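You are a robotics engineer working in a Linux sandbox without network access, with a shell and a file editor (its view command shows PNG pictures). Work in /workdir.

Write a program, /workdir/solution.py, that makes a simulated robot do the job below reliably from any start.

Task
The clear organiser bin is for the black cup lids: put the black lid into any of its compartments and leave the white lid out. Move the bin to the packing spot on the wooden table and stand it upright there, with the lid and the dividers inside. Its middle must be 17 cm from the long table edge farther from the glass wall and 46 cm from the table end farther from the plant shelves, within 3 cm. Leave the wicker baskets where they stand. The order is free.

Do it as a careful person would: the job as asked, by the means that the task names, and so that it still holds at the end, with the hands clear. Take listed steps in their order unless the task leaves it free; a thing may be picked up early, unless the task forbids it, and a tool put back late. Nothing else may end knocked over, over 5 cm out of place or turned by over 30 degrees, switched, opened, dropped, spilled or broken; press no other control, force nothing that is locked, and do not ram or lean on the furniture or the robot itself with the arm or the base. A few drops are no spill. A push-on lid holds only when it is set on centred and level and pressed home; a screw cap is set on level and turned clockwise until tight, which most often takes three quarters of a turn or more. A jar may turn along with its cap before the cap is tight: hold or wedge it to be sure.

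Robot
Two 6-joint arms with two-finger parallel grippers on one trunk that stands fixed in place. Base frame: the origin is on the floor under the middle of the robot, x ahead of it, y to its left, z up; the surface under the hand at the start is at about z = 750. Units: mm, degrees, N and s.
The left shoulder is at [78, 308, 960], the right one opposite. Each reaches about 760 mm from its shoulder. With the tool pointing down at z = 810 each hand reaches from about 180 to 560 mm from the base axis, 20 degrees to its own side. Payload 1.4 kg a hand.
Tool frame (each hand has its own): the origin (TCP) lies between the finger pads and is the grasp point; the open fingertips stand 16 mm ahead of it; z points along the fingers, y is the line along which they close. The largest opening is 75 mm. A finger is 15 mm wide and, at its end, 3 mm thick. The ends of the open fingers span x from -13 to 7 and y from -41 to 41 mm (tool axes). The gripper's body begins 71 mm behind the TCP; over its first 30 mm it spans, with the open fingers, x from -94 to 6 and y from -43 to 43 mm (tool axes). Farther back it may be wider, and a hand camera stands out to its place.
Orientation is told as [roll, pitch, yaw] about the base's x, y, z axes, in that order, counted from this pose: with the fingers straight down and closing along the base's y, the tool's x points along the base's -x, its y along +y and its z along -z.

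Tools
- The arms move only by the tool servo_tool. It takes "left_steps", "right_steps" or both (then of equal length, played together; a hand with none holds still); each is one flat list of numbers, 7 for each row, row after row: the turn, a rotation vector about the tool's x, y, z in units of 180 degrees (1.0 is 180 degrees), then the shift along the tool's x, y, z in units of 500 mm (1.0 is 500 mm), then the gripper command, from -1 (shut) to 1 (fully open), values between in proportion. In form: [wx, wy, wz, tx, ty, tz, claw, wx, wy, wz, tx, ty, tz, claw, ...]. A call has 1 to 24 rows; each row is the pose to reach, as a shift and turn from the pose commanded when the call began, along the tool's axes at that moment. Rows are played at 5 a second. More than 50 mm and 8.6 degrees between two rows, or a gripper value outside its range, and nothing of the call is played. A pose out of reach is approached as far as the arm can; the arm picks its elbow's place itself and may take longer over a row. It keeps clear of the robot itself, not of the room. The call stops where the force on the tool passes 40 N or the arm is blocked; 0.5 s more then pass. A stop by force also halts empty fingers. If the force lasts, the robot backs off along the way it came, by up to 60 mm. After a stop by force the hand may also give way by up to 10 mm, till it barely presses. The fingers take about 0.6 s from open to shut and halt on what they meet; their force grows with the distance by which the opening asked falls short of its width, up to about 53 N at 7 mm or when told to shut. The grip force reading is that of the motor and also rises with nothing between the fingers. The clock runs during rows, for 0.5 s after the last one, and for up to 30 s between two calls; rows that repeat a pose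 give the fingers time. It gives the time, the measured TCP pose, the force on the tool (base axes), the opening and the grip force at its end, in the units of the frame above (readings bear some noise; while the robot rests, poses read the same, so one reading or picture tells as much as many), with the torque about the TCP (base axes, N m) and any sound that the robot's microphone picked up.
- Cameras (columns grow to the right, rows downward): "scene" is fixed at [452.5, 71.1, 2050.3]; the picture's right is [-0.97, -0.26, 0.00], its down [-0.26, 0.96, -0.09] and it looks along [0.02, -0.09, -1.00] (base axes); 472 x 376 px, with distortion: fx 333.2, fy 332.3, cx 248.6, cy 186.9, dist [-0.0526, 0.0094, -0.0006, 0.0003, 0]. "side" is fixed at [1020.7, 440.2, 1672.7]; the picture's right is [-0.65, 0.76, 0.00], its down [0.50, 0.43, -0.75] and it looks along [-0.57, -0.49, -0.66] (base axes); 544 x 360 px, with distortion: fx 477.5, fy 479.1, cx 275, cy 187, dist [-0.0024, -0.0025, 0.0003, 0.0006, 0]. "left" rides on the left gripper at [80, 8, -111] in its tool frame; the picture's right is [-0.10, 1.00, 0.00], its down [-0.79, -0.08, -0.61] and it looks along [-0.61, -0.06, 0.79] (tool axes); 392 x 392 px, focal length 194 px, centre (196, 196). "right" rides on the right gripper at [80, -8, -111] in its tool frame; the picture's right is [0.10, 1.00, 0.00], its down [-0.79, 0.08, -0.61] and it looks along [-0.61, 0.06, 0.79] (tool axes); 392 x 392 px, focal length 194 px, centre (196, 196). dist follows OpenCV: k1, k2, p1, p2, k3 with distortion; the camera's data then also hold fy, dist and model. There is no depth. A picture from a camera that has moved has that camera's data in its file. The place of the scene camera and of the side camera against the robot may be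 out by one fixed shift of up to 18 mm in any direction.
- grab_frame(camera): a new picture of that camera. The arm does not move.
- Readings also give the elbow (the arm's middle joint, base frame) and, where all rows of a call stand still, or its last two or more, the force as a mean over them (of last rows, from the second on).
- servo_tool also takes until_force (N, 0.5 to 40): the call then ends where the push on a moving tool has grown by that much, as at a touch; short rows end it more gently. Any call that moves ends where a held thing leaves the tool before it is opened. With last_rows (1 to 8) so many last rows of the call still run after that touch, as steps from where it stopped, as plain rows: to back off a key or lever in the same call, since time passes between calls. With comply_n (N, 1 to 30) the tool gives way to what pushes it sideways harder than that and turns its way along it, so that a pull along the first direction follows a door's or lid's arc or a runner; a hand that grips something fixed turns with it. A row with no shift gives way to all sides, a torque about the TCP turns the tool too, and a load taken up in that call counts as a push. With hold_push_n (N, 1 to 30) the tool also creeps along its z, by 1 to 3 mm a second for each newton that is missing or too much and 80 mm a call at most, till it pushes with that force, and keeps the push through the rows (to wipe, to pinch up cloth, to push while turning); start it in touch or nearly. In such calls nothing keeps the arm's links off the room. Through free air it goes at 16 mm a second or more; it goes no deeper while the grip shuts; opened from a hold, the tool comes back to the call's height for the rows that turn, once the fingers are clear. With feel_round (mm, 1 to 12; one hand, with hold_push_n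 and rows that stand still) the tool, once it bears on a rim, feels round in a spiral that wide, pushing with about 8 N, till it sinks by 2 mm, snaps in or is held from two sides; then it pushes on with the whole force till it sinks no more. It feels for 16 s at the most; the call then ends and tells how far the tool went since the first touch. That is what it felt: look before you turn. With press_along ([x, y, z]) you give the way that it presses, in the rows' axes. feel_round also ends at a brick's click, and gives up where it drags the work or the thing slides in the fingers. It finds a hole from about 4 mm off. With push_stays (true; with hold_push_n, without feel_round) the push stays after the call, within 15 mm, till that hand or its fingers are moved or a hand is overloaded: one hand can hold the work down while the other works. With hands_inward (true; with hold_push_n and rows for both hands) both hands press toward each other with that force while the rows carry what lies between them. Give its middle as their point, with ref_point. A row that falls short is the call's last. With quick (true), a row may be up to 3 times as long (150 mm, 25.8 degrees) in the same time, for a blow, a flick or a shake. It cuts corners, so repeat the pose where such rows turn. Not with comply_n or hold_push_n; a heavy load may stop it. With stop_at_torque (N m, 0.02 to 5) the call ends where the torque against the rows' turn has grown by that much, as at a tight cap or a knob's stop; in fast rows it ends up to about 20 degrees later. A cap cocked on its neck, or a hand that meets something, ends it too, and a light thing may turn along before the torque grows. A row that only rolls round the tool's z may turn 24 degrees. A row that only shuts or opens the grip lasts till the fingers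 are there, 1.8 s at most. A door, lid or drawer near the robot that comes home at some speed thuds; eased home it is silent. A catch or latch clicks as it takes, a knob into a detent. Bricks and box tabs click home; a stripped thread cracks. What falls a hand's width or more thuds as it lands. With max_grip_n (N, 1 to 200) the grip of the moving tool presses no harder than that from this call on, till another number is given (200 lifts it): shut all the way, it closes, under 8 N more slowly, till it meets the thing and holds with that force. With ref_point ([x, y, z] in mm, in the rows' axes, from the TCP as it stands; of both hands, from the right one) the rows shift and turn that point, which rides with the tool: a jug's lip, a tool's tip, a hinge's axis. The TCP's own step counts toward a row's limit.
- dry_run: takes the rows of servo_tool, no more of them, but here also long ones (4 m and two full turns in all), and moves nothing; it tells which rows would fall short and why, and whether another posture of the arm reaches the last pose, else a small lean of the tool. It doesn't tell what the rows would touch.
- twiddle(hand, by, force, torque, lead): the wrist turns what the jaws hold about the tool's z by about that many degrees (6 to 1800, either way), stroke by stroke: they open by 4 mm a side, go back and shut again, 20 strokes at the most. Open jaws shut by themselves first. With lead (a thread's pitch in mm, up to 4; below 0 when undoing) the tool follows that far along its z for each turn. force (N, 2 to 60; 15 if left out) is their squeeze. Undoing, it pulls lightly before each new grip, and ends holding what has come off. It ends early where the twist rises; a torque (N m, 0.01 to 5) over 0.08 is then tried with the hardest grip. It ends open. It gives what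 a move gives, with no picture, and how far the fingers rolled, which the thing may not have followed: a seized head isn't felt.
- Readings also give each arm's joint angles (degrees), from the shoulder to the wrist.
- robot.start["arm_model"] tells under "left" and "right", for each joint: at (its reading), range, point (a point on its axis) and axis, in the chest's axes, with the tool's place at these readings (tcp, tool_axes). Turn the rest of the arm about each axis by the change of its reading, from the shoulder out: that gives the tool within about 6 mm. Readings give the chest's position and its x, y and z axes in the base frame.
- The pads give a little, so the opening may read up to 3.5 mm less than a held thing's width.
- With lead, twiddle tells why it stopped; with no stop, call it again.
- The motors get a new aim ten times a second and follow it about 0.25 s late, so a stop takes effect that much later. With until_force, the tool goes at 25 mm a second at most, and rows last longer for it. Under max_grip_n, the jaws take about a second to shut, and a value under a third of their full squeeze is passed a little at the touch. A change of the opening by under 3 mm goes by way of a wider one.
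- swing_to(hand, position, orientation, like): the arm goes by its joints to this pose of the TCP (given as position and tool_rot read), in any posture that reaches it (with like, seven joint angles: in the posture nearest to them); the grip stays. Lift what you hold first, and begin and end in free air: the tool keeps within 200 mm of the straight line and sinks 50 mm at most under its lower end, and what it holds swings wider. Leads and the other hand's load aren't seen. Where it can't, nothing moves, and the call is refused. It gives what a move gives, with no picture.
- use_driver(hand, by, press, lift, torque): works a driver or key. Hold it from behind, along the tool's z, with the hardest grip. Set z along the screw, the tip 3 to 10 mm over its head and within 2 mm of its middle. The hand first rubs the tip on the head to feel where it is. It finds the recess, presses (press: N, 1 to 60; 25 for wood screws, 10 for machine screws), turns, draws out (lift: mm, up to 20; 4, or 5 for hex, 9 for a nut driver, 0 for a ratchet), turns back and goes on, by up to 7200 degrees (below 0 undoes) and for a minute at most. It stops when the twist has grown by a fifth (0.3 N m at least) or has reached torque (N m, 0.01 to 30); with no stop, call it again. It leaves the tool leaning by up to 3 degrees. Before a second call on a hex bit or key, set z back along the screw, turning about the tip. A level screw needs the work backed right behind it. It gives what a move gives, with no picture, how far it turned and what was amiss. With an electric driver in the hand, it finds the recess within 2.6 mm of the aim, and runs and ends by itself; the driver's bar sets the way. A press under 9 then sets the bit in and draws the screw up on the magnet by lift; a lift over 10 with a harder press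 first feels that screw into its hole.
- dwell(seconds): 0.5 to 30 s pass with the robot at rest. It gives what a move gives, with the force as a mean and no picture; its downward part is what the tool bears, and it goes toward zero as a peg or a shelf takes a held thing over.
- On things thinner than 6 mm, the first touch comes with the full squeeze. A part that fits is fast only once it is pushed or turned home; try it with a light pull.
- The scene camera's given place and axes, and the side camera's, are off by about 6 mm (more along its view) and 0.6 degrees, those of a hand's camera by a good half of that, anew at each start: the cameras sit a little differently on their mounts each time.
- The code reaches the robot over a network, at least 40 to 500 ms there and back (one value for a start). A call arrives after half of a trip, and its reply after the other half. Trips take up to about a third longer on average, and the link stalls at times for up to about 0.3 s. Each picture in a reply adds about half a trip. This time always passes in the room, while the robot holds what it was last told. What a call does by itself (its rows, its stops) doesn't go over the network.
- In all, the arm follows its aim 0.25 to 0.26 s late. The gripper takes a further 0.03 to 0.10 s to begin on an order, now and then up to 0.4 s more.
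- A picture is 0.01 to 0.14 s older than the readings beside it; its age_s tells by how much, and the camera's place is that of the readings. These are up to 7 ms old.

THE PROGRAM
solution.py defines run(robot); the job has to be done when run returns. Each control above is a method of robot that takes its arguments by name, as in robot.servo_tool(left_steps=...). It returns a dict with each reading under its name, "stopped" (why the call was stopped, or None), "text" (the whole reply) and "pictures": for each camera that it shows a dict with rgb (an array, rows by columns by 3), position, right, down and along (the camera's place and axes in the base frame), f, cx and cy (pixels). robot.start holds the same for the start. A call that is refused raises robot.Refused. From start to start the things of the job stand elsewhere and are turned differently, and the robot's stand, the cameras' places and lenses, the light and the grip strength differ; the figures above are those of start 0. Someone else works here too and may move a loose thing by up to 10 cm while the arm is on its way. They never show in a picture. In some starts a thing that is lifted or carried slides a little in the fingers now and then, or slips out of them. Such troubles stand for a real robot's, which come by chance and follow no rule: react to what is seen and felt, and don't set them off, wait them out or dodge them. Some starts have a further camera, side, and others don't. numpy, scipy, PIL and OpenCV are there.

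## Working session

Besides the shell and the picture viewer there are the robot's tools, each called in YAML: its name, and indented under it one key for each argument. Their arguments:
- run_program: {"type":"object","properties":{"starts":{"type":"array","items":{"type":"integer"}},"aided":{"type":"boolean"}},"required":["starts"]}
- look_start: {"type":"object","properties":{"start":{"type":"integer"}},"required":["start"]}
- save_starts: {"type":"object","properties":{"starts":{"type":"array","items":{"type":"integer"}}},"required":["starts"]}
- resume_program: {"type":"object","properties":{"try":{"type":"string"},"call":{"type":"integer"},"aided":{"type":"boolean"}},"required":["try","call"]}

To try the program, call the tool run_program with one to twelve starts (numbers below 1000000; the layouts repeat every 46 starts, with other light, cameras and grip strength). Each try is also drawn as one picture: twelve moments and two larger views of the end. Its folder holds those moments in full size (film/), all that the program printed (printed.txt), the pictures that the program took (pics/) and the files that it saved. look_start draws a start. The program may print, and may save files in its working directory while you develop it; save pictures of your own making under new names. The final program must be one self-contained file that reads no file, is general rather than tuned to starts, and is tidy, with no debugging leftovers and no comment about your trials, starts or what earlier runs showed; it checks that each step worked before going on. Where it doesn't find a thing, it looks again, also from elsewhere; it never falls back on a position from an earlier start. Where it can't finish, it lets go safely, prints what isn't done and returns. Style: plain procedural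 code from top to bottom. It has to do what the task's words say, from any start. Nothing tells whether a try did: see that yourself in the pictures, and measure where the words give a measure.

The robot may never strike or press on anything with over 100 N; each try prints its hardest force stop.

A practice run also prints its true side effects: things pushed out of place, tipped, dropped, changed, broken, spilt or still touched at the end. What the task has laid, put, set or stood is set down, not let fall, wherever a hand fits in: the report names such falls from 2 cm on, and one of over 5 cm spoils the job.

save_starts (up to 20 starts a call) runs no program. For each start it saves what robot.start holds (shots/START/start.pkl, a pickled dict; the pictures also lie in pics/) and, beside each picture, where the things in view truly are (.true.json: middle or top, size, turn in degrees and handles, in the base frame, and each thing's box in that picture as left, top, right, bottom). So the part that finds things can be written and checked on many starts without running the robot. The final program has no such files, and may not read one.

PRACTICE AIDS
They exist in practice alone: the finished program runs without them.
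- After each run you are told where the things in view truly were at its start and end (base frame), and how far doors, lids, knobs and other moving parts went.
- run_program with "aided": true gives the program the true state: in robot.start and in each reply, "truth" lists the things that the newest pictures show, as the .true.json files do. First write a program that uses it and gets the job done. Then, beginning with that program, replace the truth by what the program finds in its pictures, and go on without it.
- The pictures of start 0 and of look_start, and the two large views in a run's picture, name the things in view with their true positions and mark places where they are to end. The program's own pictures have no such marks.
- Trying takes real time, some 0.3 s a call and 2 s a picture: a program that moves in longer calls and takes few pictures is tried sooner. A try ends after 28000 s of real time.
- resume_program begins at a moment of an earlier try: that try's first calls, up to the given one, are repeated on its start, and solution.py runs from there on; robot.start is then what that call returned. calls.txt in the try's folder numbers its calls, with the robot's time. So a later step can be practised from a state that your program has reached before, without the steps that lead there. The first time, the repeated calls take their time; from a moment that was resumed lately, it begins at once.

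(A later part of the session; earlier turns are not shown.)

```bash
cd /workdir && sed -n 1,520p main.py
```

```text
"""Stands the organiser bin on the packing spot and puts the black cup lid into it.

The right hand pinches the bin's low front wall and slides the bin over the table. The lid is wider than
the gripper opens, so the left hand pinches it where it overhangs what it lies on.

Lengths are in mm, angles in degrees. A tool pose is a pair (position, axes). The place of a thing is
[x, y, z, tilt about x, tilt about y, yaw]. The table's x runs away from the robot, towards the glass
wall, and its y to the left, towards the plant shelves.
"""
from types import SimpleNamespace

import cv2
import numpy as np
from scipy.spatial.transform import Rotation

TABLE_Z = 750.0
SPOT = (170.0, 460.0, 0.0)          # from the table's near right corner
EDGE_ROUNDING = 5.0                 # the table reaches this far beyond the border seen from above

# The bin's bright edges from the middle of its foot, left half; the low wall is at -x.
BIN_EDGES = [
    [(123.5, 0, 176), (123.5, 167, 176), (115, 188, 176), (94, 196.5, 176), (-48, 196.5, 176), (-69, 196, 169),
     (-93, 194, 146), (-112.5, 189, 116), (-123.5, 172, 74), (-123.5, 0, 74)],
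    [(-5, 0, 131), (-5, 185, 131)],
    [(111, 60, 131), (-41, 60, 131), (-72, 60, 129), (-100, 60, 113), (-118, 60, 85)]]
# Their straight, level stretches: middle, axis along which they run, length.
BIN_BARS = [((123.5, 0, 176), 1, 320), ((-123.5, 0, 74), 1, 340), ((-5, 0, 131), 1, 360),
            ((25, 196.5, 176), 0, 140), ((25, -196.5, 176), 0, 140), ((30, 60, 131), 0, 160), ((30, -60, 131), 0, 160)]
BIN_FLOOR = 4.0

LID_RADIUS = 46.7
LID_HEIGHT = 18.5
LID_PROFILE = [(LID_RADIUS, 0), (45, 8), (38.5, LID_HEIGHT)]
COVER_THICKNESS = 8.0
COVER_HEIGHT = 103.0                # of the lidded basket
OVERHANG_DEPTH = 17.0               # how far the lid's middle is to lie behind the cover's edge for the pinch
FIRST_DEPTH, GRIP_DEPTH = 9.0, 28.0  # how far the lid reaches behind the TCP when pinched and when carried
CARRY_PITCH = 36.0                  # up to this the lid rests on the lower finger even if the grip gives
RELEASE_PITCH = 52.0                # of the hand when it stands the lid in the bin
LAST_PITCH, LAST_LEAN = 60.0, 35.0  # of the hand and of the lid when that leaves the finger
LOOSE_OPENING = 30.0

PLATE_FRONT = 165.0                 # of the plate that carries the arms
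FULL_OPENING = 75.0
FINGERTIP = 16.0
# Outlines of the open fingertips as the left hand's camera sees them, in the tool's axes.
FINGER_OUTLINES = [
    [(6, -48.2, -13.1), (6, -44.5, 4.4), (6, -42, 16.3), (6, -38.2, 16.3), (-1, -37.5, 13.6), (-3.2, -37.5, 12.7),
     (-10.3, -37.5, 5.7)],
    [(-15.1, 37.5, 2.6), (-7.3, 37.5, 12.2), (-2.1, 37.5, 16.5), (6, 38.2, 16.3), (6, 41.3, 16.3), (6, 43.7, 2.4),
     (6, 45.9, -8.5), (6, 52.7, -25.1)]]
WRIST = np.array([-44.0, 0, -166])  # where the last two joints' axes meet, in the tool's axes
STRAIGHT_ELBOW = 20.0
JOINTS = [0, 1, 3, 4, 5, 6]         # the entries of a joint reading that move
JOINT_LAG = np.array([0.2, 0.38, 0.37, 0.3, 0.25, 0.22])
TOOL_DOWN = np.diag([-1.0, 1.0, -1.0])
SIDES = {'left': 1, 'right': -1}
VIEW_AXES = ('right', 'down', 'along')


class Setback(Exception):
    """A step did not work; the job goes on from a fresh look."""


# ---------------------------------------------------------------- geometry

def turn(vector):
    return cv2.Rodrigues(np.radians(np.array(vector, float)))[0]


def turn_vector(axes):
    return np.degrees(Rotation.from_matrix(axes).as_rotvec())


def yawed(angle):
    return turn([0, 0, angle])


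def tool_axes(azimuth, pitch, roll=0):
    """Axes of a tool that points `pitch` below level. With a roll of 90 one finger is above the other."""
    return yawed(azimuth) @ turn([0, pitch - 90, 0]) @ TOOL_DOWN @ yawed(roll)


def axes_of(place):
    return turn([place[3], place[4], 0]) @ yawed(place[5])


def to_base(place, points):
    return place[:3] + np.asarray(points, float) @ axes_of(place).T


def to_local(place, points):
    return (np.asarray(points, float) - place[:3]) @ axes_of(place)


def pose_at(place, point, azimuth, pitch, roll=0):
    return to_base(place, point), axes_of(place) @ tool_axes(azimuth, pitch, roll)


def raised(pose, height):
    return pose[0] + [0, 0, height], pose[1]


def backed(pose, distance):
    return pose[0] - distance * pose[1][:, 2], pose[1]


def points_along(lines, step):
    """Evenly spaced points on polylines, and the directions there."""
    points, directions = [], []
    for line in lines:
        for a, b in zip(np.array(line, float), np.array(line[1:], float)):
            length = np.linalg.norm(b - a)
            count = max(1, round(length / step))
            points += [a + (b - a) * (k + 0.5) / count for k in range(count)]
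            directions += [(b - a) / length] * count
    return np.array(points), np.array(directions)


# ---------------------------------------------------------------- arms

def connect(robot):
    bot = SimpleNamespace(robot=robot, reading=robot.start, aim={}, opening={}, mount={}, table_yaw=0.0,
                          camera_shift={name: np.zeros(3) for name in ('left', 'right', 'scene')}, finger_match=0.0,
                          lid_source=None, holds_bin=False, undone='the table was not found, so nothing was moved')
    for hand in SIDES:
        position, axes = bot.aim[hand] = tool_pose(bot, hand)
        bot.opening[hand] = FULL_OPENING
        picture = robot.start['pictures'][hand]
        bot.mount[hand] = dict(picture, position=(picture['position'] - position) @ axes,
                               **{name: picture[name] @ axes for name in VIEW_AXES})
    return bot


def tool_pose(bot, hand):
    axes = Rotation.from_euler('xyz', bot.reading[hand + '_tool_rot'], degrees=True).as_matrix() @ TOOL_DOWN
    return np.array(bot.reading[hand + '_position'], float), axes


def arm_chain(bot, hand, angles):
    """The tool's pose at these joint angles, and a point on each joint's axis with its direction."""
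    model = bot.robot.start['arm_model'][hand]
    axes, origin = np.eye(3), np.array(bot.robot.start['chest position'], float)
    points, directions = [], []
    for angle, joint in zip(angles, JOINTS):
        point, direction = np.array(model['point'][joint]), np.array(model['axis'][joint])
        points.append(axes @ point + origin)
        directions.append(axes @ direction)
        step = turn(direction * (angle - model['at'][joint]))
        origin, axes = origin + axes @ (point - step @ point), axes @ step
    pose = axes @ model['tcp'] + origin, axes @ np.array(model['tool_axes']).T
    return pose, np.array(points), np.array(directions)


def shoulder(bot, hand):
    return arm_chain(bot, hand, np.zeros(6))[1][0]


def solve_arm(bot, hand, pose):
    """Joint angles for a pose and their least distance from a limit, which is -1 for a pose out of reach."""
    low, high = np.array(bot.robot.start['arm_model'][hand]['range'])[JOINTS].T
    low[2] = STRAIGHT_ELBOW
    wrist = pose[0] + pose[1] @ WRIST - shoulder(bot, hand)
    angles = np.array([-SIDES[hand] * np.degrees(np.arctan2(wrist[1], wrist[0])), 25, 90, 20, 90, 0])
    for _ in range(50):
        (position, axes), points, directions = arm_chain(bot, hand, angles)
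        error = np.r_[pose[0] - position, 200 * np.radians(turn_vector(pose[1] @ axes.T))]
        if np.linalg.norm(error) < 0.05:
            return angles, min((angles - low).min(), (high - angles).min())
        jacobian = np.vstack([np.cross(directions, position - points).T, 200 * directions.T])
        step = np.degrees(np.linalg.solve(jacobian.T @ jacobian + 20 * np.eye(6), jacobian.T @ error))
        angles = np.clip(angles + step * min(1, 20 / np.abs(step).max()), low, high)
    return angles, -1


def joint_path(bot, hand, pose, count):
    """The tool's poses on the way to `pose` when all joints turn evenly."""
    start, goal = solve_arm(bot, hand, bot.aim[hand])[0], solve_arm(bot, hand, pose)[0]
    return [arm_chain(bot, hand, angles)[0] for angles in np.linspace(start, goal, count)]


def steps(bot, hand, poses, openings):
    """The argument that gives servo_tool or dry_run one row for each pose."""
    position, axes = bot.aim[hand]
    rows = [[*turn_vector(axes.T @ pose[1]) / 180, *(pose[0] - position) @ axes / 500, 2 * opening / FULL_OPENING - 1]
            for pose, opening in zip(poses, openings)]
    return {hand + '_steps': np.ravel(rows).tolist()}


def reachable(bot, hand, poses, margin=4):
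    """Whether the arm can go through these poses, with room at its joints' limits and clear of the robot itself."""
    if any(solve_arm(bot, hand, pose)[1] < margin for pose in poses):
        return False
    path = joint_path(bot, hand, poses[0], 8)[1:] + poses[1:]
    return 'fall short' not in bot.robot.dry_run(**steps(bot, hand, path, [bot.opening[hand]] * len(path)))['text']


def first_reachable(bot, hand, poses, purpose, margin=4):
    for pose in poses:
        if reachable(bot, hand, [pose], margin):
            return pose
    raise Setback(f'the {hand} hand cannot reach {purpose}')


def play(bot, hand, poses, opening=None, **options):
    """Sends one row for each pose, while the fingers go evenly to `opening`."""
    last = bot.opening[hand] if opening is None else opening
    openings = np.linspace(bot.opening[hand], last, len(poses) + 1)[1:]
    for first in range(0, len(poses), 24):
        part = slice(first, first + 24)
        bot.reading = bot.robot.servo_tool(**steps(bot, hand, poses[part], openings[part]), **options)
        bot.aim[hand], bot.opening[hand] = poses[part][-1], openings[part][-1]
        if bot.reading['stopped'] or 'out of reach' in bot.reading['text']:
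            bot.aim[hand] = tool_pose(bot, hand)
            raise Setback(f'the {hand} hand stopped: {bot.reading["stopped"] or "out of reach"}')


def straight(start, end, stride, least=1):
    rotation = turn_vector(start[1].T @ end[1])
    count = int(np.ceil(max(1, least, np.linalg.norm(end[0] - start[0]) / stride, np.linalg.norm(rotation) / 7.5)))
    return [(start[0] + (end[0] - start[0]) * k / count, start[1] @ turn(rotation * k / count))
            for k in range(1, count + 1)]


def led(bot, hand, pose):
    """The pose to command so that the joints, which stop short by their friction, come to rest at `pose`."""
    now, goal = solve_arm(bot, hand, tool_pose(bot, hand))[0], solve_arm(bot, hand, pose)[0]
    plain = arm_chain(bot, hand, goal)[0]
    ahead = arm_chain(bot, hand, goal + JOINT_LAG * np.clip((goal - now) / 0.2, -1, 1))[0]
    return pose[0] + ahead[0] - plain[0], ahead[1] @ plain[1].T @ pose[1]


def bend_needed(bot, hand, pose):
    """How far the shoulder or the elbow has to turn for this pose. A stretched arm sways if that goes fast."""
    angles, margin = solve_arm(bot, hand, pose)
    if margin < 0:
        raise Setback(f'a pose is out of reach of the {hand} hand')
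    return np.abs(angles - solve_arm(bot, hand, bot.aim[hand])[0])[:3].max()


def move(bot, hand, pose, stride=35, opening=None):
    """Moves the tool along a straight line, by `stride` in each row at most."""
    least = 4 * bend_needed(bot, hand, pose) / stride
    play(bot, hand, straight(bot.aim[hand], led(bot, hand, pose), stride, least), opening)


def swing(bot, hand, pose, opening=None):
    """Moves through free air by turning all joints evenly."""
    poses = joint_path(bot, hand, pose, 2 + int(bend_needed(bot, hand, pose) / 6))
    while any(len(straight(a, b, 42)) > 1 for a, b in zip(poses, poses[1:])):
        poses = joint_path(bot, hand, pose, len(poses) + 1)
    play(bot, hand, straight(bot.aim[hand], poses[0], 42)[:-1] + poses, opening)


def set_fingers(bot, hand, opening, **options):
    """Opens or shuts the fingers in place and gives the opening that they come to."""
    bot.opening[hand] = opening
    play(bot, hand, [bot.aim[hand]] * 4, **options)
    return bot.reading[hand + '_opening']


def rise(bot, hand, height=1000.0):
    """Lifts the hand straight up, leaning the tool outwards where the wrist needs it."""
    position, axes = tool_pose(bot, hand)
    if position[2] < height - 20:
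        outwards = position - shoulder(bot, hand)
        hinge = np.array([outwards[1], -outwards[0], 0]) / np.hypot(*outwards[:2])
        poses = [(np.r_[position[:2], height], turn(hinge * lean) @ axes) for lean in (0, 10, 20, 30, -10, -20, -30)]
        move(bot, hand, first_reachable(bot, hand, poses, 'a place above the things', 0.5), 25)


def park(bot, hand):
    """Brings the hand up and to its own side, out of the scene camera's way.

    Rows are relative, so the move ends with an absolute one, which cancels what they have drifted.
    """
    azimuth = bot.table_yaw + 75 * SIDES[hand]
    pose = np.r_[shoulder(bot, hand)[:2], 1020] + yawed(azimuth) @ [300, 0, 0], tool_axes(azimuth, 75)
    if np.linalg.norm(pose[0] - bot.aim[hand][0]) > 1:
        rise(bot, hand)
        swing(bot, hand, pose, FULL_OPENING)
        orientation = Rotation.from_matrix(pose[1] @ TOOL_DOWN).as_euler('xyz', degrees=True)
        bot.reading = bot.robot.swing_to(hand=hand, position=pose[0].tolist(), orientation=orientation.tolist(),
                                         like=list(bot.reading[hand + '_joint angles']))
        bot.aim[hand] = pose


# ---------------------------------------------------------------- pictures

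def project(picture, points):
    offset = np.asarray(points, float) - picture['position']
    depth = offset @ picture['along']
    depth = np.where(depth > 1, depth, np.nan)
    x, y = offset @ picture['right'] / depth, offset @ picture['down'] / depth
    if 'dist' in picture:
        k1, k2, p1, p2, k3 = picture['dist']
        r2 = x * x + y * y
        radial = 1 + r2 * (k1 + r2 * (k2 + r2 * k3))
        x, y = (x * radial + 2 * p1 * x * y + p2 * (r2 + 2 * x * x),
                y * radial + 2 * p2 * x * y + p1 * (r2 + 2 * y * y))
    return np.stack([picture['cx'] + picture['f'] * x, picture['cy'] + picture.get('fy', picture['f']) * y], -1)


def on_level(picture, pixels, z):
    """Where the rays of these pixels meet the height z."""
    matrix = np.array([[picture['f'], 0, picture['cx']], [0, picture.get('fy', picture['f']), picture['cy']], [0, 0, 1]])
    flat = cv2.undistortPoints(np.float64(pixels).reshape(-1, 1, 2), matrix, np.float64(picture.get('dist', [0] * 5)))
    rays = flat[:, :, 0] * picture['right'] + flat[:, :, 1] * picture['down'] + picture['along']
    return picture['position'] + rays * (z - picture['position'][2]) / np.minimum(rays[:, 2:], -1e-3)


def hand_mask(mount, opening):
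    """The pixels of a hand's camera that the gripper itself covers."""
    finger = np.array([(7, 0, 17), (7, 5, 17), (-4, 0, 17), (-16, 0, 3), (-50, 0, -55), (7, 0, -72), (7, 29, -62),
                       (7, 29, -72)]) + [0, opening / 2, 0]
    body = [(x, y, z) for x in (7, -94) for y in (-52, 52) for z in (-66, -130)]
    mask = np.zeros(mount['rgb'].shape[:2], np.uint8)
    for part in (finger, finger * [1, -1, 1], body):
        cv2.fillConvexPoly(mask, cv2.convexHull(np.int32(project(mount, part))), 1)
    return cv2.dilate(mask, np.ones((7, 7))) > 0


def steady_picture(bot, hand):
    """A picture of a hand's camera, taken again while the arm still sways."""
    for _ in range(5):
        position, axes = tool_pose(bot, hand)
        picture = bot.robot.grab_frame(camera=hand)['pictures'][hand]
        if np.linalg.norm(picture['position'] - position - axes @ bot.mount[hand]['position']) < 1.5:
            break
        bot.reading = bot.robot.dwell(seconds=0.7)
    return picture


def look(bot, camera):
    """A new picture, with the camera's place corrected and with `hidden` marking what the gripper covers."""
    if camera == 'scene':
        picture = bot.robot.grab_frame(camera=camera)['pictures'][camera]
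        return dict(picture, position=picture['position'] + bot.camera_shift[camera],
                    hidden=np.zeros(picture['rgb'].shape[:2], bool))
    picture = steady_picture(bot, camera)
    if camera == 'left' and bot.opening[camera] == FULL_OPENING:
        calibrate_on_fingers(bot, picture)
    mount = dict(bot.mount[camera], position=bot.mount[camera]['position'] + bot.camera_shift[camera])
    return dict(picture, position=picture['position'] + tool_pose(bot, camera)[1] @ bot.camera_shift[camera],
                hidden=hand_mask(mount, bot.reading[camera + '_opening']))


def look_towards(bot, hand, point):
    """A wide view of the table from a hand held high, in the direction of `point`."""
    heading = point - shoulder(bot, hand)
    azimuth = np.degrees(np.arctan2(heading[1], heading[0]))
    position = np.r_[shoulder(bot, hand)[:2], 1100] + yawed(azimuth) @ [250, 0, 0]
    poses = [(position, tool_axes(azimuth, pitch)) for pitch in (68, 62, 56)]
    swing(bot, hand, first_reachable(bot, hand, poses, 'a view of the table'), 0)
    return look(bot, hand)


def shade(picture, channel):
    """The logarithm of one colour, so that contrasts do not depend on the light; NaN where hidden."""
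    image = np.log(cv2.GaussianBlur(picture['rgb'][..., channel].astype(np.float32), (0, 0), 0.7) + 25)
    return np.where(picture.get('hidden', False), np.float32(np.nan), image)


def sample(image, pixels):
    table = np.nan_to_num(pixels, nan=-99).astype(np.float32).reshape(-1, pixels.shape[-2], 2)
    values = cv2.remap(image, table, None, cv2.INTER_LINEAR, borderMode=cv2.BORDER_CONSTANT, borderValue=np.nan)
    return values.reshape(pixels.shape[:-1])


def across(directions):
    return directions[..., ::-1] * [1, -1] / np.linalg.norm(directions, axis=-1, keepdims=True)


def fit_outline(outline, response, guess, spread, reaches, least, shifts=(0,)):
    """Moves a model onto the edges of a picture.

    outline(values) gives the model's pixels and their normals, response(pixels, normals) tells how much the
    picture looks like the edge there, and `spread` how far each value may be from its guess. One fit begins at
    each of the `shifts` from the guess. Gives the best one's values, and for each of its points whether it lies
    on an edge and whether it is in view.
    """
    guess, stiffness, fits = np.array(guess, float), 1 / np.square(spread), []
    for shift in shifts:
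        values = guess + shift
        for reach in reaches:
            pixels, normals = outline(values)
            offsets = np.arange(-reach, reach + 0.01, 0.25)
            strength = response(pixels[:, None] + offsets[:, None] * normals[:, None], normals[:, None])
            in_view = np.isfinite(strength[:, len(offsets) // 2])
            strength = np.nan_to_num(strength) * (1 - 0.3 * (offsets / reach) ** 2)
            found, gaps = in_view & (strength.max(1) > least), offsets[strength.argmax(1)]
            jacobian = np.nan_to_num([np.sum((outline(values + step)[0] - pixels) * normals, 1) / 0.01
                                      for step in 0.01 * np.eye(len(values))]).T
            change = np.zeros(len(values))
            for sharpness in range(1, 7):
                weights = found / (1 + ((gaps - jacobian @ change) / max(0.5, reach / sharpness)) ** 2) ** 2 / 1.5
                change = np.linalg.solve(jacobian.T @ (weights[:, None] * jacobian) + np.diag(stiffness),
                                         jacobian.T @ (weights * gaps) + stiffness * (guess - values))
            values = values + change
        fits.append((values, found & (np.abs(gaps - jacobian @ change) < 1.2), in_view))
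    return max(fits, key=lambda fit: fit[1].sum())


def level_shifts(reach, step):
    offsets = sorted(range(-reach, reach + 1, step), key=abs)
    return [[x, y, 0, 0, 0, 0] for x in offsets for y in offsets]


def brightening(image):
    return lambda pixels, normals: sample(image, pixels + normals) - sample(image, pixels - normals)


def calibrate_on_fingers(bot, picture):
    """Finds where the left camera sits against its open fingertips, and keeps the clearest measurement."""
    points, directions = points_along(FINGER_OUTLINES, 1.5)

    def outline(shift):
        pixels = project(bot.mount['left'], points - shift)
        return pixels, across(project(bot.mount['left'], points - shift + directions) - pixels)

    shift, matched, _ = fit_outline(outline, brightening(shade(picture, 0)), [0, 0, 0], [5, 5, 6], (12, 8, 4, 2, 2), 0.12)
    if matched.mean() > max(bot.finger_match, 0.6):
        bot.camera_shift['left'], bot.finger_match = shift, matched.mean()


# ---------------------------------------------------------------- finding the table

def table_border(picture):
    """Points round the table top as far as it is seen, and for each whether it is more than the picture's frame."""
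    rgb = cv2.GaussianBlur(picture['rgb'].astype(np.float32), (0, 0), 1)
    warmth = rgb[..., 0] - rgb[..., 2]
    level = np.percentile(warmth, 92)
    wood = (warmth > max(0.25 * level, 8)) & (rgb[..., 0] > 0.5 * np.median(rgb[warmth >= level, 0]))
    wood = cv2.morphologyEx(np.uint8(wood), cv2.MORPH_OPEN, np.ones((3, 3)))
    patches = [contour[:, 0] for contour in cv2.findContours(wood, cv2.RETR_EXTERNAL, cv2.CHAIN_APPROX_NONE)[0]
               if cv2.contourArea(contour) > 900]
    if not patches:
        raise Setback('the table is not in view')
    pixels = np.vstack(patches)
    inside = np.all((pixels > 2) & (pixels < np.array(wood.shape[::-1]) - 3), 1)
    return on_level(picture, pixels, TABLE_Z), inside


def outermost_edge(points, real, azimuth):
    """The side of a border that faces away from `azimuth`: its points and the length over which it is seen."""
    depth, along = (points @ yawed(azimuth)).T[:2]
    on_edge = real & (depth < np.percentile(depth, 1) + 18)
    return points[on_edge], 20 * len(set(along[on_edge] // 20))


def find_near_edge(picture):
    """The yaw of the table and the distance of its near edge from the robot."""
    points, real = table_border(picture)
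    yaw = max(np.arange(-60, 60.5, 0.5), key=lambda azimuth: len(outermost_edge(points, real, azimuth)[0]))
    edge, length = outermost_edge(points, real, yaw)
    if length < 250:
        raise Setback('the near edge of the table is not in view')
    depth, along = (edge @ yawed(yaw)).T[:2]
    yaw -= np.degrees(np.polyfit(along, depth, 1)[0])
    return yaw, np.median(edge @ yawed(yaw)[:, 0]) - EDGE_ROUNDING


def find_right_end(picture, yaw, near):
    """Where the right end of the table lies along the table's y, or None."""
    points, real = table_border(picture)
    nearby = np.abs(points @ yawed(yaw)[:, 0] - near - 300) < 350
    if not nearby.any():
        return None
    edge, length = outermost_edge(points[nearby], real[nearby], yaw + 90)
    return np.median(edge @ yawed(yaw)[:, 1]) - EDGE_ROUNDING if length >= 160 else None


# ---------------------------------------------------------------- finding the bin

def search_bin(picture, around, reach, yaws):
    """The place within `reach` where the bin's straight edges best match the bright lines of the picture."""
    image, step, rim = shade(picture, 2), 4, 50
    ticks = step * np.arange(-reach // step - rim, reach // step + rim + 1)
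    grid = np.stack(np.meshgrid(ticks, ticks, [0], indexing='ij'), -1)[:, :, 0]
    best, place = -np.inf, None
    for yaw in yaws:
        centre, score = np.r_[around[:5], around[5] + yaw], 0
        for middle, axis, length in BIN_BARS:
            view = sample(image, project(picture, to_base(centre, grid + middle)))
            line = view - (np.roll(view, 2, 1 - axis) + np.roll(view, -2, 1 - axis)) / 2
            line = cv2.blur(np.clip(np.nan_to_num(line), -0.15, 0.15), np.roll([1, length // step], axis))
            score = score + cv2.dilate(line, np.ones((3, 3)))[rim:-rim, rim:-rim] * np.sqrt(length)
        score = cv2.blur(score, (3, 3))
        if score.max() > best:
            offset = grid[rim:-rim, rim:-rim].reshape(-1, 3)[score.argmax()]
            best, place = score.max(), np.r_[to_base(centre, offset), centre[3:]]
    return place


def fit_bin(picture, guess, reach, spread):
    """The bin's place within about `reach` of `guess`, or None. `spread` is the doubt in height and in tilt."""
    image = shade(picture, 2)
    points, directions = points_along(BIN_EDGES + [np.array(line) * [1, -1, 1] for line in BIN_EDGES], 10)
    distances = np.linalg.norm(to_base(guess, points) - picture['position'], axis=1)
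    widths = np.maximum(2, 4.5 * picture['f'] / distances)[:, None, None]

    def outline(place):
        pixels = project(picture, to_base(place, points))
        return pixels, across(project(picture, to_base(place, points + directions)) - pixels)

    def bright_line(pixels, normals):
        a, b = sample(image, pixels - widths * normals), sample(image, pixels + widths * normals)
        return sample(image, pixels) - 0.75 * np.maximum(a, b) - 0.25 * np.minimum(a, b)

    place, matched, in_view = fit_outline(outline, bright_line, guess, [30, 30, spread[0], spread[1], spread[1], 5],
                                          (12, 9, 6, 4, 3, 2, 2), 0.03, level_shifts(reach, 20))
    lengthwise = np.abs(directions[:, 1]) > 0.7
    clear = all(matched[part].sum() > max(10, 0.5 * in_view[part].sum()) for part in (lengthwise, ~lengthwise))
    return place if clear else None


def find_bin(picture, around, reach, turned, spread=(4, 0.3)):
    """The upright bin's place within `reach` and `turned` degrees of `around`, or None."""
    upright = np.r_[around[:2], TABLE_Z, 0, 0, around[5]]
    return fit_bin(picture, search_bin(picture, upright, reach, np.arange(-turned, turned + 1, 4)), 0, spread)
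```

```bash
cd /workdir && sed -n 520,1030p main.py
```

```text
    return fit_bin(picture, search_bin(picture, upright, reach, np.arange(-turned, turned + 1, 4)), 0, spread)


def follow_bin(picture, box, reach=0):
    """The bin's place as the readings of the arm that took the picture have it, their errors included."""
    seen = fit_bin(picture, box, reach, (12, 3))
    if seen is None or np.linalg.norm(seen[:3] - box[:3]) > 25 + reach:
        raise Setback('the bin is not where it was')
    return seen


# ---------------------------------------------------------------- finding the lid

def lid_rings(count):
    angles = np.linspace(0, 2 * np.pi, count, endpoint=False)
    return np.array([np.c_[radius * np.cos(angles), radius * np.sin(angles), z + 0 * angles] for radius, z in LID_PROFILE])


def lid_silhouette(picture, place, rings=lid_rings(72)):
    """Pixels round the lid with their outward normals."""
    pixels = project(picture, to_base(place, rings))
    normals = across(np.roll(pixels[1], -1, 0) - np.roll(pixels[1], 1, 0))
    normals *= np.sign(np.sum(normals * (pixels[1] - pixels[1].mean(0))))
    return pixels[np.sum(pixels * normals, -1).argmax(0), np.arange(len(normals))], normals


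def lid_shade(picture, warmth=0, floor=0):
    """A picture in which the black lid is dark, with its small glints removed.

    `warmth` sets wood and wicker off from the lid's grey reflections, and `floor` evens out what is dark.
    """
    red, _, blue = np.float32(picture['rgb']).transpose(2, 0, 1)
    image = cv2.morphologyEx(red + warmth * np.maximum(red - blue, 0), cv2.MORPH_OPEN, np.ones((3, 3)))
    return shade(dict(picture, rgb=image[..., None] + floor), 0)


def fit_lid(picture, guess, reach, spread):
    """The lid's place within about `reach` of `guess`, or None. `spread` is the doubt in x, y, z and tilt."""
    place, matched, in_view = fit_outline(
        lambda values: lid_silhouette(picture, values), brightening(lid_shade(picture, 2, 50)), guess,
        [*spread, spread[-1], 0.01], (12, 8, 5, 3, 2, 2) if reach else (6, 4, 3, 2, 2), 0.07, level_shifts(reach, 12))
    return place if matched.sum() > max(16, 0.55 * in_view.sum()) else None


def find_lid(picture, table, heights, least):
    """The place on the table where a ring of the lid's size is darkest against what is round it, or None.

    The lid's flat top may mirror a lamp, so only its rim counts. A full match scores 1; it must pass `least`.
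    """
    image, step = lid_shade(picture), 4
    grid = np.stack(np.meshgrid(np.arange(-60, 860, step), np.arange(-60, 1420, step), [0], indexing='ij'), -1)[:, :, 0]
    best, lid = least, None
    for z in heights:
        points = to_base(np.r_[table[:2], z, table[3:]], grid)
        view, score = sample(image, project(picture, points + [0, 0, LID_HEIGHT / 3])), 0
        for angle in range(0, 360, 15):
            shifts = np.int32(np.round(np.outer([39, 44, 54, 59], yawed(angle)[0, :2]) / step))
            views = [np.roll(view, shift, (0, 1)) for shift in shifts]
            score = score + np.tanh(np.nan_to_num(np.minimum(*views[2:]) - np.minimum(*views[:2])) / 0.3) / 24
        score = np.where(grid[..., 0] > 0, cv2.blur(score, (3, 3)), 0)
        if score.max() > best:
            best, lid = score.max(), np.r_[points.reshape(-1, 3)[score.argmax()], 0, 0, table[5]]
    return lid


def find_cover_edge(picture, lid):
    """How far the lid's middle lies behind the near edge of the basket's cover, and that edge's yaw; or None.

    The edge juts out a little over the basket's white lining, the first whitish line in front of the lid.
    """
    whiteness = shade(picture, 2) - 0.7 * shade(picture, 0)
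    depths, yaws = np.arange(-20.0, 200), lid[5] + np.arange(-12, 13)
    grid = np.stack(np.meshgrid(-depths, np.arange(-110, 201, 5), [-COVER_THICKNESS], indexing='ij'), -1)[:, :, 0]
    beside_lid = np.linalg.norm(grid, axis=2) > LID_RADIUS + 12
    scores = []
    for yaw in yaws:
        view = np.where(beside_lid, sample(whiteness, project(picture, to_base(np.r_[lid[:5], yaw], grid))), np.nan)
        score = np.clip(np.nan_to_num(view[4:] - view[:-4]), -0.4, 0.4).sum(1)
        scores.append(np.convolve(score, [0.25, 0.5, 0.25], 'same'))
    scores = np.array(scores)
    clear = np.flatnonzero(scores.max(0) > 2.4)
    if len(clear) == 0:
        return None
    nearest = scores[:, :clear[0] + 22]
    row, column = np.unravel_index(nearest.argmax(), nearest.shape)
    return depths[2 + column] + 3, yaws[row]


# ---------------------------------------------------------------- the table and the bin

def survey(bot):
    """Clears the view and gives the place of the table's near right corner."""
    for hand in SIDES:
        rise(bot, hand)
    bot.table_yaw, near = find_near_edge(look(bot, 'scene'))
    for hand in SIDES:
        park(bot, hand)
    picture = look(bot, 'scene')
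    middle = np.r_[yawed(bot.table_yaw) @ [near + 350, -200, TABLE_Z], 0, 0, bot.table_yaw]
    box = find_bin(picture, middle, 450, 24, (10, 0.3))
    if box is None:
        box = look_for_bin(bot, middle)
    else:
        correction = np.array([0, 0, TABLE_Z - box[2]])
        bot.camera_shift['scene'] += correction
        picture['position'] += correction
        box[:3] += correction
    yaw, near = find_near_edge(picture)
    end = find_right_end(picture, yaw, near)
    if end is None:
        end = right_end_from_hand(bot, box, yaw, near)
    return np.r_[yawed(yaw) @ [near, end, TABLE_Z], 0, 0, yaw]


def look_for_bin(bot, around):
    """Looks over the table with the right hand for a bin that the scene camera does not show."""
    for aside in (0, -250, 250):
        box = find_bin(look_towards(bot, 'right', to_base(around, [0, aside, 0])), around, 450, 32, (12, 3))
        if box is not None:
            return np.r_[box[:2], TABLE_Z, 0, 0, box[5]]
    raise Setback('the bin is nowhere in view')


def right_end_from_hand(bot, box, yaw, near):
    """Looks at the table's end together with the bin, whose known place corrects that of the hand's camera."""
    for aside in (200, 300, 100):
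        picture = look_towards(bot, 'right', to_base(box, [0, -aside, 0]))
        seen = fit_bin(picture, box, 40, (12, 3))
        if seen is not None:
            correction = axes_of(box) @ axes_of(seen).T
            end = find_right_end(dict(picture, position=to_base(box, to_local(seen, picture['position'])),
                                      **{name: correction @ picture[name] for name in VIEW_AXES}), yaw, near)
            if end is not None:
                return end
    raise Setback('the end of the table is not in view')


def wall_grasp(box, roll, height=0, pitch=85):
    return pose_at(box, [-122, 0, 60 + height], 0, pitch, roll)


def clear_of_robot(spot, shift):
    """The spot, turned as far as needed for the bin to stay clear of the robot's plate, which may overhang the table."""
    spot = spot.copy()
    corners = np.array([(-124, 172, 0), (-120, 184, 0), (-112, 190, 0)])
    while abs(spot[5]) > 2 and to_base(spot, corners * [1, np.sign(spot[5]), 1])[:, 0].min() + shift < PLATE_FRONT + 15:
        spot[5] -= np.sign(spot[5])
    return spot


def slide_bin(bot, box, spot):
    """Pinches the bin's low wall with the right hand and slides the bin to the spot."""
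    def margin(roll):
        poses = [wall_grasp(place, roll, height) for place in (box, clear_of_robot(spot, 0)) for height in (0, 70)]
        return min(solve_arm(bot, 'right', pose)[1] for pose in poses)

    roll = max((90, -90), key=margin)
    views = [wall_grasp(box, roll, 170, pitch) for pitch in (75, 65, 55)]
    swing(bot, 'right', first_reachable(bot, 'right', views, 'the bin'), 60)
    seen = follow_bin(look(bot, 'right'), box, 40)
    move(bot, 'right', wall_grasp(seen, roll, 70))
    seen = follow_bin(look(bot, 'right'), seen)
    spot = clear_of_robot(spot, seen[0] - box[0])
    move(bot, 'right', wall_grasp(seen, roll), 15)
    bot.holds_bin = True
    if not 1 < set_fingers(bot, 'right', 0) < 9:
        raise Setback("the fingers missed the bin's wall")
    for stroke in range(4):
        now = find_bin(look(bot, 'scene'), box, 130, 12)
        if now is None and stroke > 0:
            break
        box = box if now is None else now
        if np.linalg.norm(box[:2] - spot[:2]) < 5:
            break
        position, axes = bot.aim['right'] if stroke else tool_pose(bot, 'right')
        rotation = yawed(0 if stroke else spot[5] - box[5])
        goal = np.r_[spot[:2], 0] + rotation @ (position - np.r_[box[:2], 0]), rotation @ axes
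        if not reachable(bot, 'right', [goal], 0.5):
            raise Setback('the right hand cannot follow the bin to its spot')
        play(bot, 'right', straight(bot.aim['right'], goal, 15))
        if bot.reading['right_opening'] < 1:
            raise Setback('the bin slipped out of the fingers')
        box = spot
    let_go_of_bin(bot)


def let_go_of_bin(bot):
    bot.holds_bin = False
    play(bot, 'right', straight(bot.aim['right'], tool_pose(bot, 'right'), 10))
    set_fingers(bot, 'right', 40)
    move(bot, 'right', backed(tool_pose(bot, 'right'), 60), 20)


# ---------------------------------------------------------------- the lid

def look_for_lid(bot, table, box):
    """Looks into the bin and over the table with the left hand for a lid that the scene camera does not show."""
    for point in (box[:3], *to_base(table, [(300, along, 0) for along in (700, 950, 1200)])):
        lid = find_lid(look_towards(bot, 'left', point), table, [TABLE_Z, TABLE_Z + COVER_HEIGHT], 0.7)
        if lid is not None:
            return lid
    raise Setback('the black lid is nowhere in view')


def inspect_lid(bot, table, lid):
    """Looks at the lid from above with the left hand.

    Gives its place, turned as the cover's edge in front of it, and how far its middle lies behind that edge.
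    """
    views = [backed(pose_at(lid, [0, 0, 0], azimuth, pitch, 90), distance)
             for pitch, distance in ((60, 160), (50, 170), (70, 150), (40, 180)) for azimuth in (0, 20, 40)]
    swing(bot, 'left', first_reachable(bot, 'left', views, 'a view of the lid'), FULL_OPENING)
    picture = look(bot, 'left')
    lid = find_lid(picture, table, TABLE_Z + np.arange(-30, 136, 15), 0.75)
    if lid is not None:
        lid = fit_lid(picture, lid, 12, (20, 20, 20, 3))
    if lid is None:
        raise Setback('the left hand does not see the black lid')
    edge = find_cover_edge(picture, lid)
    if edge is None:
        raise Setback("the left hand does not see the basket's edge")
    return np.r_[lid[:5], edge[1]], edge[0]


def follow_lid(bot, lid, spread):
    """The lid's place from a new picture of the left hand."""
    now = fit_lid(look(bot, 'left'), lid, 12 * (spread[0] // 6), spread)
    if now is None or np.linalg.norm(now[:2] - lid[:2]) > 2.2 * spread[0]:
        raise Setback('the lid is not where it was')
    return now


def hook_pose(lid, pitch, slack=0.0, height=0.0):
    """The shut hand's pose when it reaches over the lid, with its fingertips `slack` behind it."""
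    axes = tool_axes(0, pitch, 90)
    tip = [LID_PROFILE[-1][0] + 3 + 9 / np.tan(np.radians(pitch - 10)) + slack, 0, 9 + height]
    return pose_at(lid, tip - FINGERTIP * axes[:, 2] + 2 * axes[:, 0], 0, pitch, 90)


def drag_lid(bot, lid, behind_edge):
    """Hooks the fingertips behind the lid and draws it forward till it overhangs the cover's edge."""
    way = behind_edge - OVERHANG_DEPTH
    for pitch in (55, 65, 50, 75, 45, 40, 35):
        poses = [hook_pose(lid, pitch, *point) for point in ((-20, 45), (8, 16), (8, 0), (-way, 0))]
        if solve_arm(bot, 'left', hook_pose(lid, pitch, 42))[1] >= 0 and reachable(bot, 'left', poses, 2):
            break
    else:
        return pull_lid_nearer(bot, lid, min(60, way - 10))
    swing(bot, 'left', hook_pose(lid, pitch, -20, 45), 0)
    lid = follow_lid(bot, lid, (12, 12, 12, 2.5))
    for height in (16, 0):
        move(bot, 'left', hook_pose(lid, pitch, 6, height), 8)
        lid = follow_lid(bot, lid, (7, 7, 3, 1))
    goal, hook = to_base(lid, [(-way, 0, 0), (6, 0, 0)])
    for _ in range(10):
        rest, slack = -to_local(lid, goal)[0], to_local(lid, hook)[0]
        if rest < 3 or slack < -25:
            break
        stroke = min(25, rest)
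        move(bot, 'left', hook_pose(lid, pitch, slack - stroke), 6)
        hook = to_base(lid, [slack - stroke, 0, 0])
        lid = follow_lid(bot, np.r_[to_base(lid, [min(0, 3 + max(0, slack) - stroke), 0, 0]), lid[3:]], (10, 8, 3, 1))
    move(bot, 'left', hook_pose(lid, pitch, 3), 6)
    move(bot, 'left', hook_pose(lid, pitch, 0, 45), 12)
    return lid


def press_pose(lid, azimuth, along, height):
    """The shut hand's pose with its fingertips `height` above the lid's top and `along` beyond its middle."""
    tip = yawed(azimuth) @ [along, 0, LID_HEIGHT + height]
    return backed(pose_at(lid, tip, azimuth, 60, 90), FINGERTIP)


def pull_lid_nearer(bot, lid, way):
    """Presses the fingertips on a lid that the hand cannot reach behind, and pulls it along."""
    azimuth = max((-25, 0, 25), key=lambda azimuth: solve_arm(bot, 'left', press_pose(lid, azimuth, -22, 0))[1])
    swing(bot, 'left', press_pose(lid, azimuth, -50, 35), 0)
    lid = follow_lid(bot, lid, (12, 12, 12, 2.5))
    for along, height in ((-24, 12), (-24, -5), (-24 - way, -5), (-24 - way, 35)):
        move(bot, 'left', press_pose(lid, azimuth, along, height), 8)
    return np.r_[to_base(lid, yawed(azimuth) @ [-way, 0, 0]), lid[3:]]


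def pinch_pose(lid, grip, below=5.0, tipped=0.0, opening=FULL_OPENING):
    """The hand's pose with its lower finger `below` the lid's overhang.

    With `tipped` the finger has raised the lid's rim by that angle, and has slid a little farther under it.
    """
    axes, heading, up = tool_axes(grip.azimuth, grip.pitch, 90), yawed(grip.azimuth)[:, 0], np.array([0, 0, 1.0])
    pitch, angle = np.radians([grip.pitch, tipped])
    depth = LID_RADIUS - grip.inset * heading[0]
    tip = np.array([-grip.inset, 0, 0]) - (depth * np.tan(pitch) + below) * up
    tip += 2 * LID_RADIUS * ((1 - np.cos(angle)) * heading + np.sin(angle) * up) + 6 * (angle / pitch) ** 3 * axes[:, 2]
    upwards = np.sin(pitch) * heading + np.cos(pitch) * up
    return pose_at(lid, tip - FINGERTIP * axes[:, 2] + opening / 2 * upwards - axes[:, 0], grip.azimuth, grip.pitch, 90)


def pinch_approach(lid, grip):
    """The poses by which the lower finger comes down in front of the lid and goes under it."""
    before = backed(pinch_pose(lid, grip, 8), 48)
    return [raised(before, 55), before, backed(pinch_pose(lid, grip, 6), 15), pinch_pose(lid, grip)]


def choose_grip(bot, lid, behind_edge):
    """The straightest and flattest way under the lid that the arm has room for."""
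    for azimuth, pitch in [(0, 20), (0, 25), (15, 25), (30, 25), (0, 35), (15, 35), (30, 35), (45, 25), (45, 35), (15, 45),
                           (30, 45), (45, 45), (60, 35), (45, 52), (30, 52)]:
        grip = SimpleNamespace(azimuth=azimuth, pitch=pitch, inset=max(behind_edge, 14) + 7 + 8 * np.sin(np.radians(azimuth)))
        poses = pinch_approach(lid, grip)
        if reachable(bot, 'left', poses + [raised(pose, -4) for pose in poses], 3):
            return grip
    raise Setback('the left hand cannot reach under the lid')


def pinch_lid(bot, lid, behind_edge):
    """Brings the lower finger under the overhang, tips the lid up till it lies on that finger, and shuts the hand."""
    grip = choose_grip(bot, lid, behind_edge)
    swing(bot, 'left', pinch_approach(lid, grip)[0], FULL_OPENING)
    lid = follow_lid(bot, lid, (12, 12, 12, 2.5))
    try:
        for stage, stride, doubt in ((1, 20, 8), (2, 8, 4)):
            move(bot, 'left', pinch_approach(lid, grip)[stage], stride)
            lid = follow_lid(bot, lid, (doubt, doubt, doubt, 1.5))
        move(bot, 'left', pinch_pose(lid, grip), 4)
    except Setback:
        play(bot, 'left', straight(bot.aim['left'], pinch_approach(lid, grip)[1], 8))
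        raise
    arc = [pinch_pose(lid, grip, 0, share * (grip.pitch - 2), FULL_OPENING - share * (FULL_OPENING - 28))
           for share in np.arange(1, 11) / 10]
    play(bot, 'left', [led(bot, 'left', pose) for pose in arc], 28)
    set_fingers(bot, 'left', 0, max_grip_n=30)
    deepen_grip(bot, grip)
    move(bot, 'left', raised(tool_pose(bot, 'left'), 30), 12)


def swivelled(bot, depth, angle, sink):
    """Poses that pitch the hand down by `angle` about the held lid's far edge, while it sinks by `sink`."""
    (position, axes), width = tool_pose(bot, 'left'), held_width(bot)
    far_edge = turn([lid_sag(width), 0, 0]) @ [0, 0, 2 * LID_RADIUS] - [0, width / 2, depth]
    turned = [(share, axes @ turn([share * angle, 0, 0])) for share in np.arange(1, 11) / 10]
    return [(position + (axes - new_axes) @ far_edge - [0, 0, share * sink], new_axes) for share, new_axes in turned]


def deepen_grip(bot, grip):
    """Stands the pinched lid up on the cover, slides the loosened fingers down it, and lays it flatter again."""
    for pitch in (60, 66, 54, 48):
        upwards = swivelled(bot, FIRST_DEPTH, pitch - grip.pitch, 10)
        deep = backed(upwards[-1], -10)
        if reachable(bot, 'left', upwards[1::2] + [deep], 2):
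            play(bot, 'left', [led(bot, 'left', pose) for pose in upwards])
            set_fingers(bot, 'left', 24)
            move(bot, 'left', deep, 4)
            set_fingers(bot, 'left', 0)
            play(bot, 'left', swivelled(bot, GRIP_DEPTH, grip.pitch - pitch, 0))
            return


def pick_up_lid(bot, table, lid):
    for _ in range(5):
        lid, behind_edge = inspect_lid(bot, table, lid)
        if behind_edge < OVERHANG_DEPTH + 6:
            bot.lid_source = lid
            return pinch_lid(bot, lid, behind_edge)
        lid = drag_lid(bot, lid, behind_edge)
    raise Setback('the lid does not come to the edge')


def holds_lid(bot):
    return bot.opening['left'] == 0 and 1.2 < bot.reading['left_opening'] < 26


def held_width(bot):
    if not holds_lid(bot):
        raise Setback('the lid is not in the fingers')
    return bot.reading['left_opening']


def lid_sag(width):
    """By how much the held lid hangs below the line of the fingers: the more it does, the farther they shut."""
    return np.clip(5 * (17 - width), 0, 60)


def leaning_pose(stand, width, height=0.0, share=None):
    """The hand's pose for standing the lid on its far edge, raised by `height`. The lid is taken to lie as far out
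    as at the first pinch: it settles there when the grip is loosened, and the fingers have room in the bin.

    With `share` the grip is loose and the lid has sunk that much of its way down, with its rim sliding along
    the lower finger to the tip.
    """
    pitch = min(RELEASE_PITCH - lid_sag(width) / 2, CARRY_PITCH if height > 30 else 90)
    lean, depth, opening = pitch + lid_sag(width), FIRST_DEPTH, width
    if share is not None:
        pitch, lean = pitch + share * (LAST_PITCH - pitch), lean + share * (LAST_LEAN - lean)
        depth, opening = depth - share ** 2 * (depth + FINGERTIP), LOOSE_OPENING
    rim = 2 * LID_RADIUS * turn([0, lean, 0]) @ [-1, 0, 0] + [0, 0, height]
    return pose_at(stand, rim + tool_axes(0, pitch, 90) @ [0, opening / 2, depth], 0, pitch, 90)


def lay_lid_down(bot, stand):
    """Stands the lid on its far edge, loosens the grip, and lowers the near edge till it slides off the finger."""
    move(bot, 'left', leaning_pose(stand, held_width(bot), 15), 12)
    width = held_width(bot)
    move(bot, 'left', leaning_pose(stand, width, -5), 5)
    set_fingers(bot, 'left', LOOSE_OPENING)
    arc = [leaning_pose(stand, width, 0, share) for share in np.arange(1, 15) / 14]
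    play(bot, 'left', [led(bot, 'left', pose) for pose in arc])
    move(bot, 'left', backed(arc[-1], 20), 5)
    move(bot, 'left', raised(backed(arc[-1], 35), 50), 20)


def stand_in_bin(box, compartment, azimuth):
    """Where the lid's far edge is to meet the floor of a front compartment."""
    point = np.array([-60, compartment, BIN_FLOOR]) + yawed(azimuth) @ [34, 0, 0]
    return np.r_[to_base(box, point), box[3:5], box[5] + azimuth]


def choose_compartment(bot, box):
    """The first front compartment that the arm has room for, and the direction in which the hand goes into it."""
    width = held_width(bot)
    for compartment in (128, 5, -117):
        for azimuth in (-20, -28, -10, 0):
            stand = stand_in_bin(box, compartment, azimuth)
            poses = [leaning_pose(stand, width, height) for height in (190, 45, -15)]
            last = leaning_pose(stand - [8, 0, 0, 0, 0, 0], width, -8, 1)
            if reachable(bot, 'left', poses + [last, backed(last, 35)], 6):
                return compartment, azimuth
    raise Setback('the left hand cannot reach into the bin')


def put_lid_in_bin(bot, box):
    """Carries the lid over the bin and lays it down in a front compartment."""
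    rise(bot, 'left', 1020)
    swing(bot, 'left', leaning_pose(stand_in_bin(box, *choose_compartment(bot, box)), held_width(bot), 190))
    box = follow_bin(look(bot, 'left'), box, 40)
    way_in = choose_compartment(bot, box)
    move(bot, 'left', leaning_pose(stand_in_bin(box, *way_in), held_width(bot), 140), 20)
    stand = stand_in_bin(follow_bin(look(bot, 'left'), box), *way_in)
    move(bot, 'left', leaning_pose(stand, held_width(bot), 45), 20)
    lay_lid_down(bot, stand)


def carry_lid_back(bot):
    """Brings the held lid over the cover that it was taken from, and gives a place to stand it there."""
    stand = np.r_[to_base(bot.lid_source, [75, 0, 0]), bot.lid_source[3:]]
    rise(bot, 'left', 1020)
    swing(bot, 'left', leaning_pose(stand, held_width(bot), 90))
    return stand


def put_lid_back(bot):
    lay_lid_down(bot, carry_lid_back(bot))


# ---------------------------------------------------------------- the job

def next_step(bot, table, tolerance):
    """Looks at how things stand, notes what is still undone, and does it."""
    park(bot, 'right')
    if holds_lid(bot):
        carry_lid_back(bot)
    else:
        park(bot, 'left')
    picture, spot = look(bot, 'scene'), np.r_[to_base(table, SPOT), table[3:]]
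    middle = np.r_[to_base(table, [300, 420, 0]), table[3:]]
    box = find_bin(picture, middle, 380, 32)
    if box is None:
        box = look_for_bin(bot, middle)
    if np.linalg.norm(box[:2] - spot[:2]) > tolerance:
        bot.undone = 'the bin is not on its spot'
        return slide_bin(bot, box, spot)
    bot.undone = 'the black lid is not in the bin'
    if not holds_lid(bot):
        lid = find_lid(picture, table, [TABLE_Z, TABLE_Z + COVER_HEIGHT], 0.6)
        if lid is None:
            lid = look_for_lid(bot, table, box)
        if np.all(np.abs(to_local(box, lid[:3])[:2]) < [115, 185]):
            bot.undone = None
            return
        pick_up_lid(bot, table, np.r_[lid[:2], TABLE_Z + COVER_HEIGHT, lid[3:]])
    put_lid_in_bin(bot, box)


def attempt(step, bot, *arguments):
    """Runs a step and gives its result; after a setback the bin is let go and the result is None."""
    try:
        return step(bot, *arguments)
    except (Setback, bot.robot.Refused) as setback:
        print('Setback:', setback)
    if bot.holds_bin:
        attempt(let_go_of_bin, bot)


def run(robot):
    bot = connect(robot)
    calibrate_on_fingers(bot, robot.start['pictures']['left'])
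    table = None
    for count in range(12):
        if table is None:
            table = attempt(survey, bot)
        else:
            attempt(next_step, bot, table, min(10 + count, 20))
        if bot.undone is None:
            print('Done: the bin stands on its spot with the black lid in it.')
            return
    if holds_lid(bot):
        attempt(put_lid_back, bot)
    attempt(park, bot, 'right')
    if not holds_lid(bot):
        attempt(park, bot, 'left')
    print('Not done:', bot.undone)
```

```bash
cd /workdir && cat tail.py && cat dbg.py && cat lg.sh
```

```text
# ======== development wrapper ========
import pickle, time, sys
np.set_printoptions(linewidth=220, suppress=True, precision=1)
import builtins
_log = open('log.txt', 'w', buffering=1)
def dprint(*a): builtins.print(*a, file=_log)
D = SimpleNamespace(n=0, truth={}, bot=None, depth=0)
class Spy:
    def __init__(s, r): s.r = r; s.start = r.start; s.Refused = r.Refused; s.note(r.start)
    def note(s, rep):
        for t in rep.get('truth', []):
            k = t['name']
            if k == 'cup lid':
                if 'white' not in D.truth and t['centre'][2] < 800 or 'white' in D.truth and np.linalg.norm(np.array(t['centre']) - D.truth['white']['centre']) < 3: k = 'white'
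                else: k = 'black'
            if k in ('black', 'clear organiser bin', 'large basket lid', 'large lidded basket'):
                o = D.truth.get(k)
                if o is None or np.linalg.norm(np.array(o['centre']) - t['centre']) > 1.5 or abs(o['tilt'] - t['tilt']) > 1: dprint('      TRUE', k, t['centre'], 'yaw', t['yaw'], 'tilt', t['tilt'], t.get('foot_top_z'))
                else: continue
            D.truth[k] = t
    def servo_tool(s, **kw):
        rep = s.r.servo_tool(**kw); D.n += 1; h = 'left' if 'left_steps' in kw else 'right'
        dprint('%3d' % D.n, '%.0fs' % rep['time'], sys._getframe(2).f_code.co_name, h, len(kw[h + '_steps']) // 7, 'p', rep[h + '_position'], 'F', rep[h + '_wrist_force'], 'open', rep[h + '_opening'], rep[h + '_grasp_force'], 'q', np.round(np.array(rep[h + '_joint angles'])[JOINTS]).astype(int), rep['stopped'] or '', rep.get('sound') or '')
        return rep
    def grab_frame(s, camera):
        rep = s.r.grab_frame(camera=camera); D.n += 1; s.note(rep); D.rep = rep
        return rep
    def dry_run(s, **kw):
        rep = s.r.dry_run(**kw); D.n += 1
        if 'short' in rep['text']: dprint('%3d' % D.n, 'dry', sys._getframe(2).f_code.co_name, rep['text'][:150])
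        return rep
    def swing_to(s, **kw):
        rep = s.r.swing_to(**kw); D.n += 1; dprint('%3d' % D.n, 'swing_to', kw['hand'], np.array(rep[kw['hand'] + '_position']) - kw['position'])
        return rep
    def dwell(s, **kw):
        rep = s.r.dwell(**kw); D.n += 1; dprint('%3d' % D.n, 'dwell', rep['left_position'], rep['right_position'])
        return rep
    def __getattr__(s, k): return getattr(s.r, k)
def _wrap(name, show):
    f = globals()[name]
    def g(*a, **k):
        r = f(*a, **k); show(r, a); return r
    globals()[name] = g
def _look(r, a):
    bot = a[0]; pickle.dump(dict(pic=r, cam=a[1], reading={k: v for k, v in bot.reading.items() if k != 'pictures'}, truth=dict(D.truth), mount={h: dict(m, rgb=np.zeros((392, 392, 0))) for h, m in bot.mount.items()}, shift=bot.camera_shift), open('g%03d_%s.pkl' % (D.n, a[1]), 'wb'))
def _say(name): return lambda r, a: dprint('    %d' % D.n, name, r)
def _moved(r, a):
    p = tool_pose(a[0], a[1]); dprint('        err', p[0] - a[2][0], turn_vector(p[1] @ a[2][1].T))
def _cal(r, a): dprint('    shift', a[0].camera_shift['left'], round(a[0].finger_match, 2))
_wrap('look', _look); _wrap('move', _moved); _wrap('swing', _moved); _wrap('calibrate_on_fingers', _cal)
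for _n in ('fit_bin', 'clear_of_robot', 'fit_lid', 'find_lid', 'find_cover_edge', 'find_near_edge', 'find_right_end', 'survey', 'choose_grip', 'choose_compartment'): _wrap(_n, _say(_n))
def print(*a):
    dprint(*a); builtins.print(*a)
_run = run
def run(robot):
    _run(Spy(robot))

_sf = set_fingers
def set_fingers(bot, hand, *a, **k):
    r = _sf(bot, hand, *a, **k)
    if hand == 'left': look(bot, hand)
    return r
_ll = lay_lid_down
def lay_lid_down(bot, stand):
    look(bot, 'left'); _ll(bot, stand); look(bot, 'left')
#!/bin/bash
# lg.sh run from to : log lines between call numbers
awk -v a=$2 -v b=$3 '{ if ($1 ~ /^[0-9]+$/) n=$1; if (n>=a && n<=b) print }' runs/$1/log.txt | grep -v "shift" | sed -e 's/np.float64//g' -e 's/  */ /g' -e 's/\([0-9]\.[0-9]\)[0-9]*/\1/g' | awk '/^ err/{printf " %s",$0;next}{printf "\n%s",$0}' | cut -c1-210; echo
```

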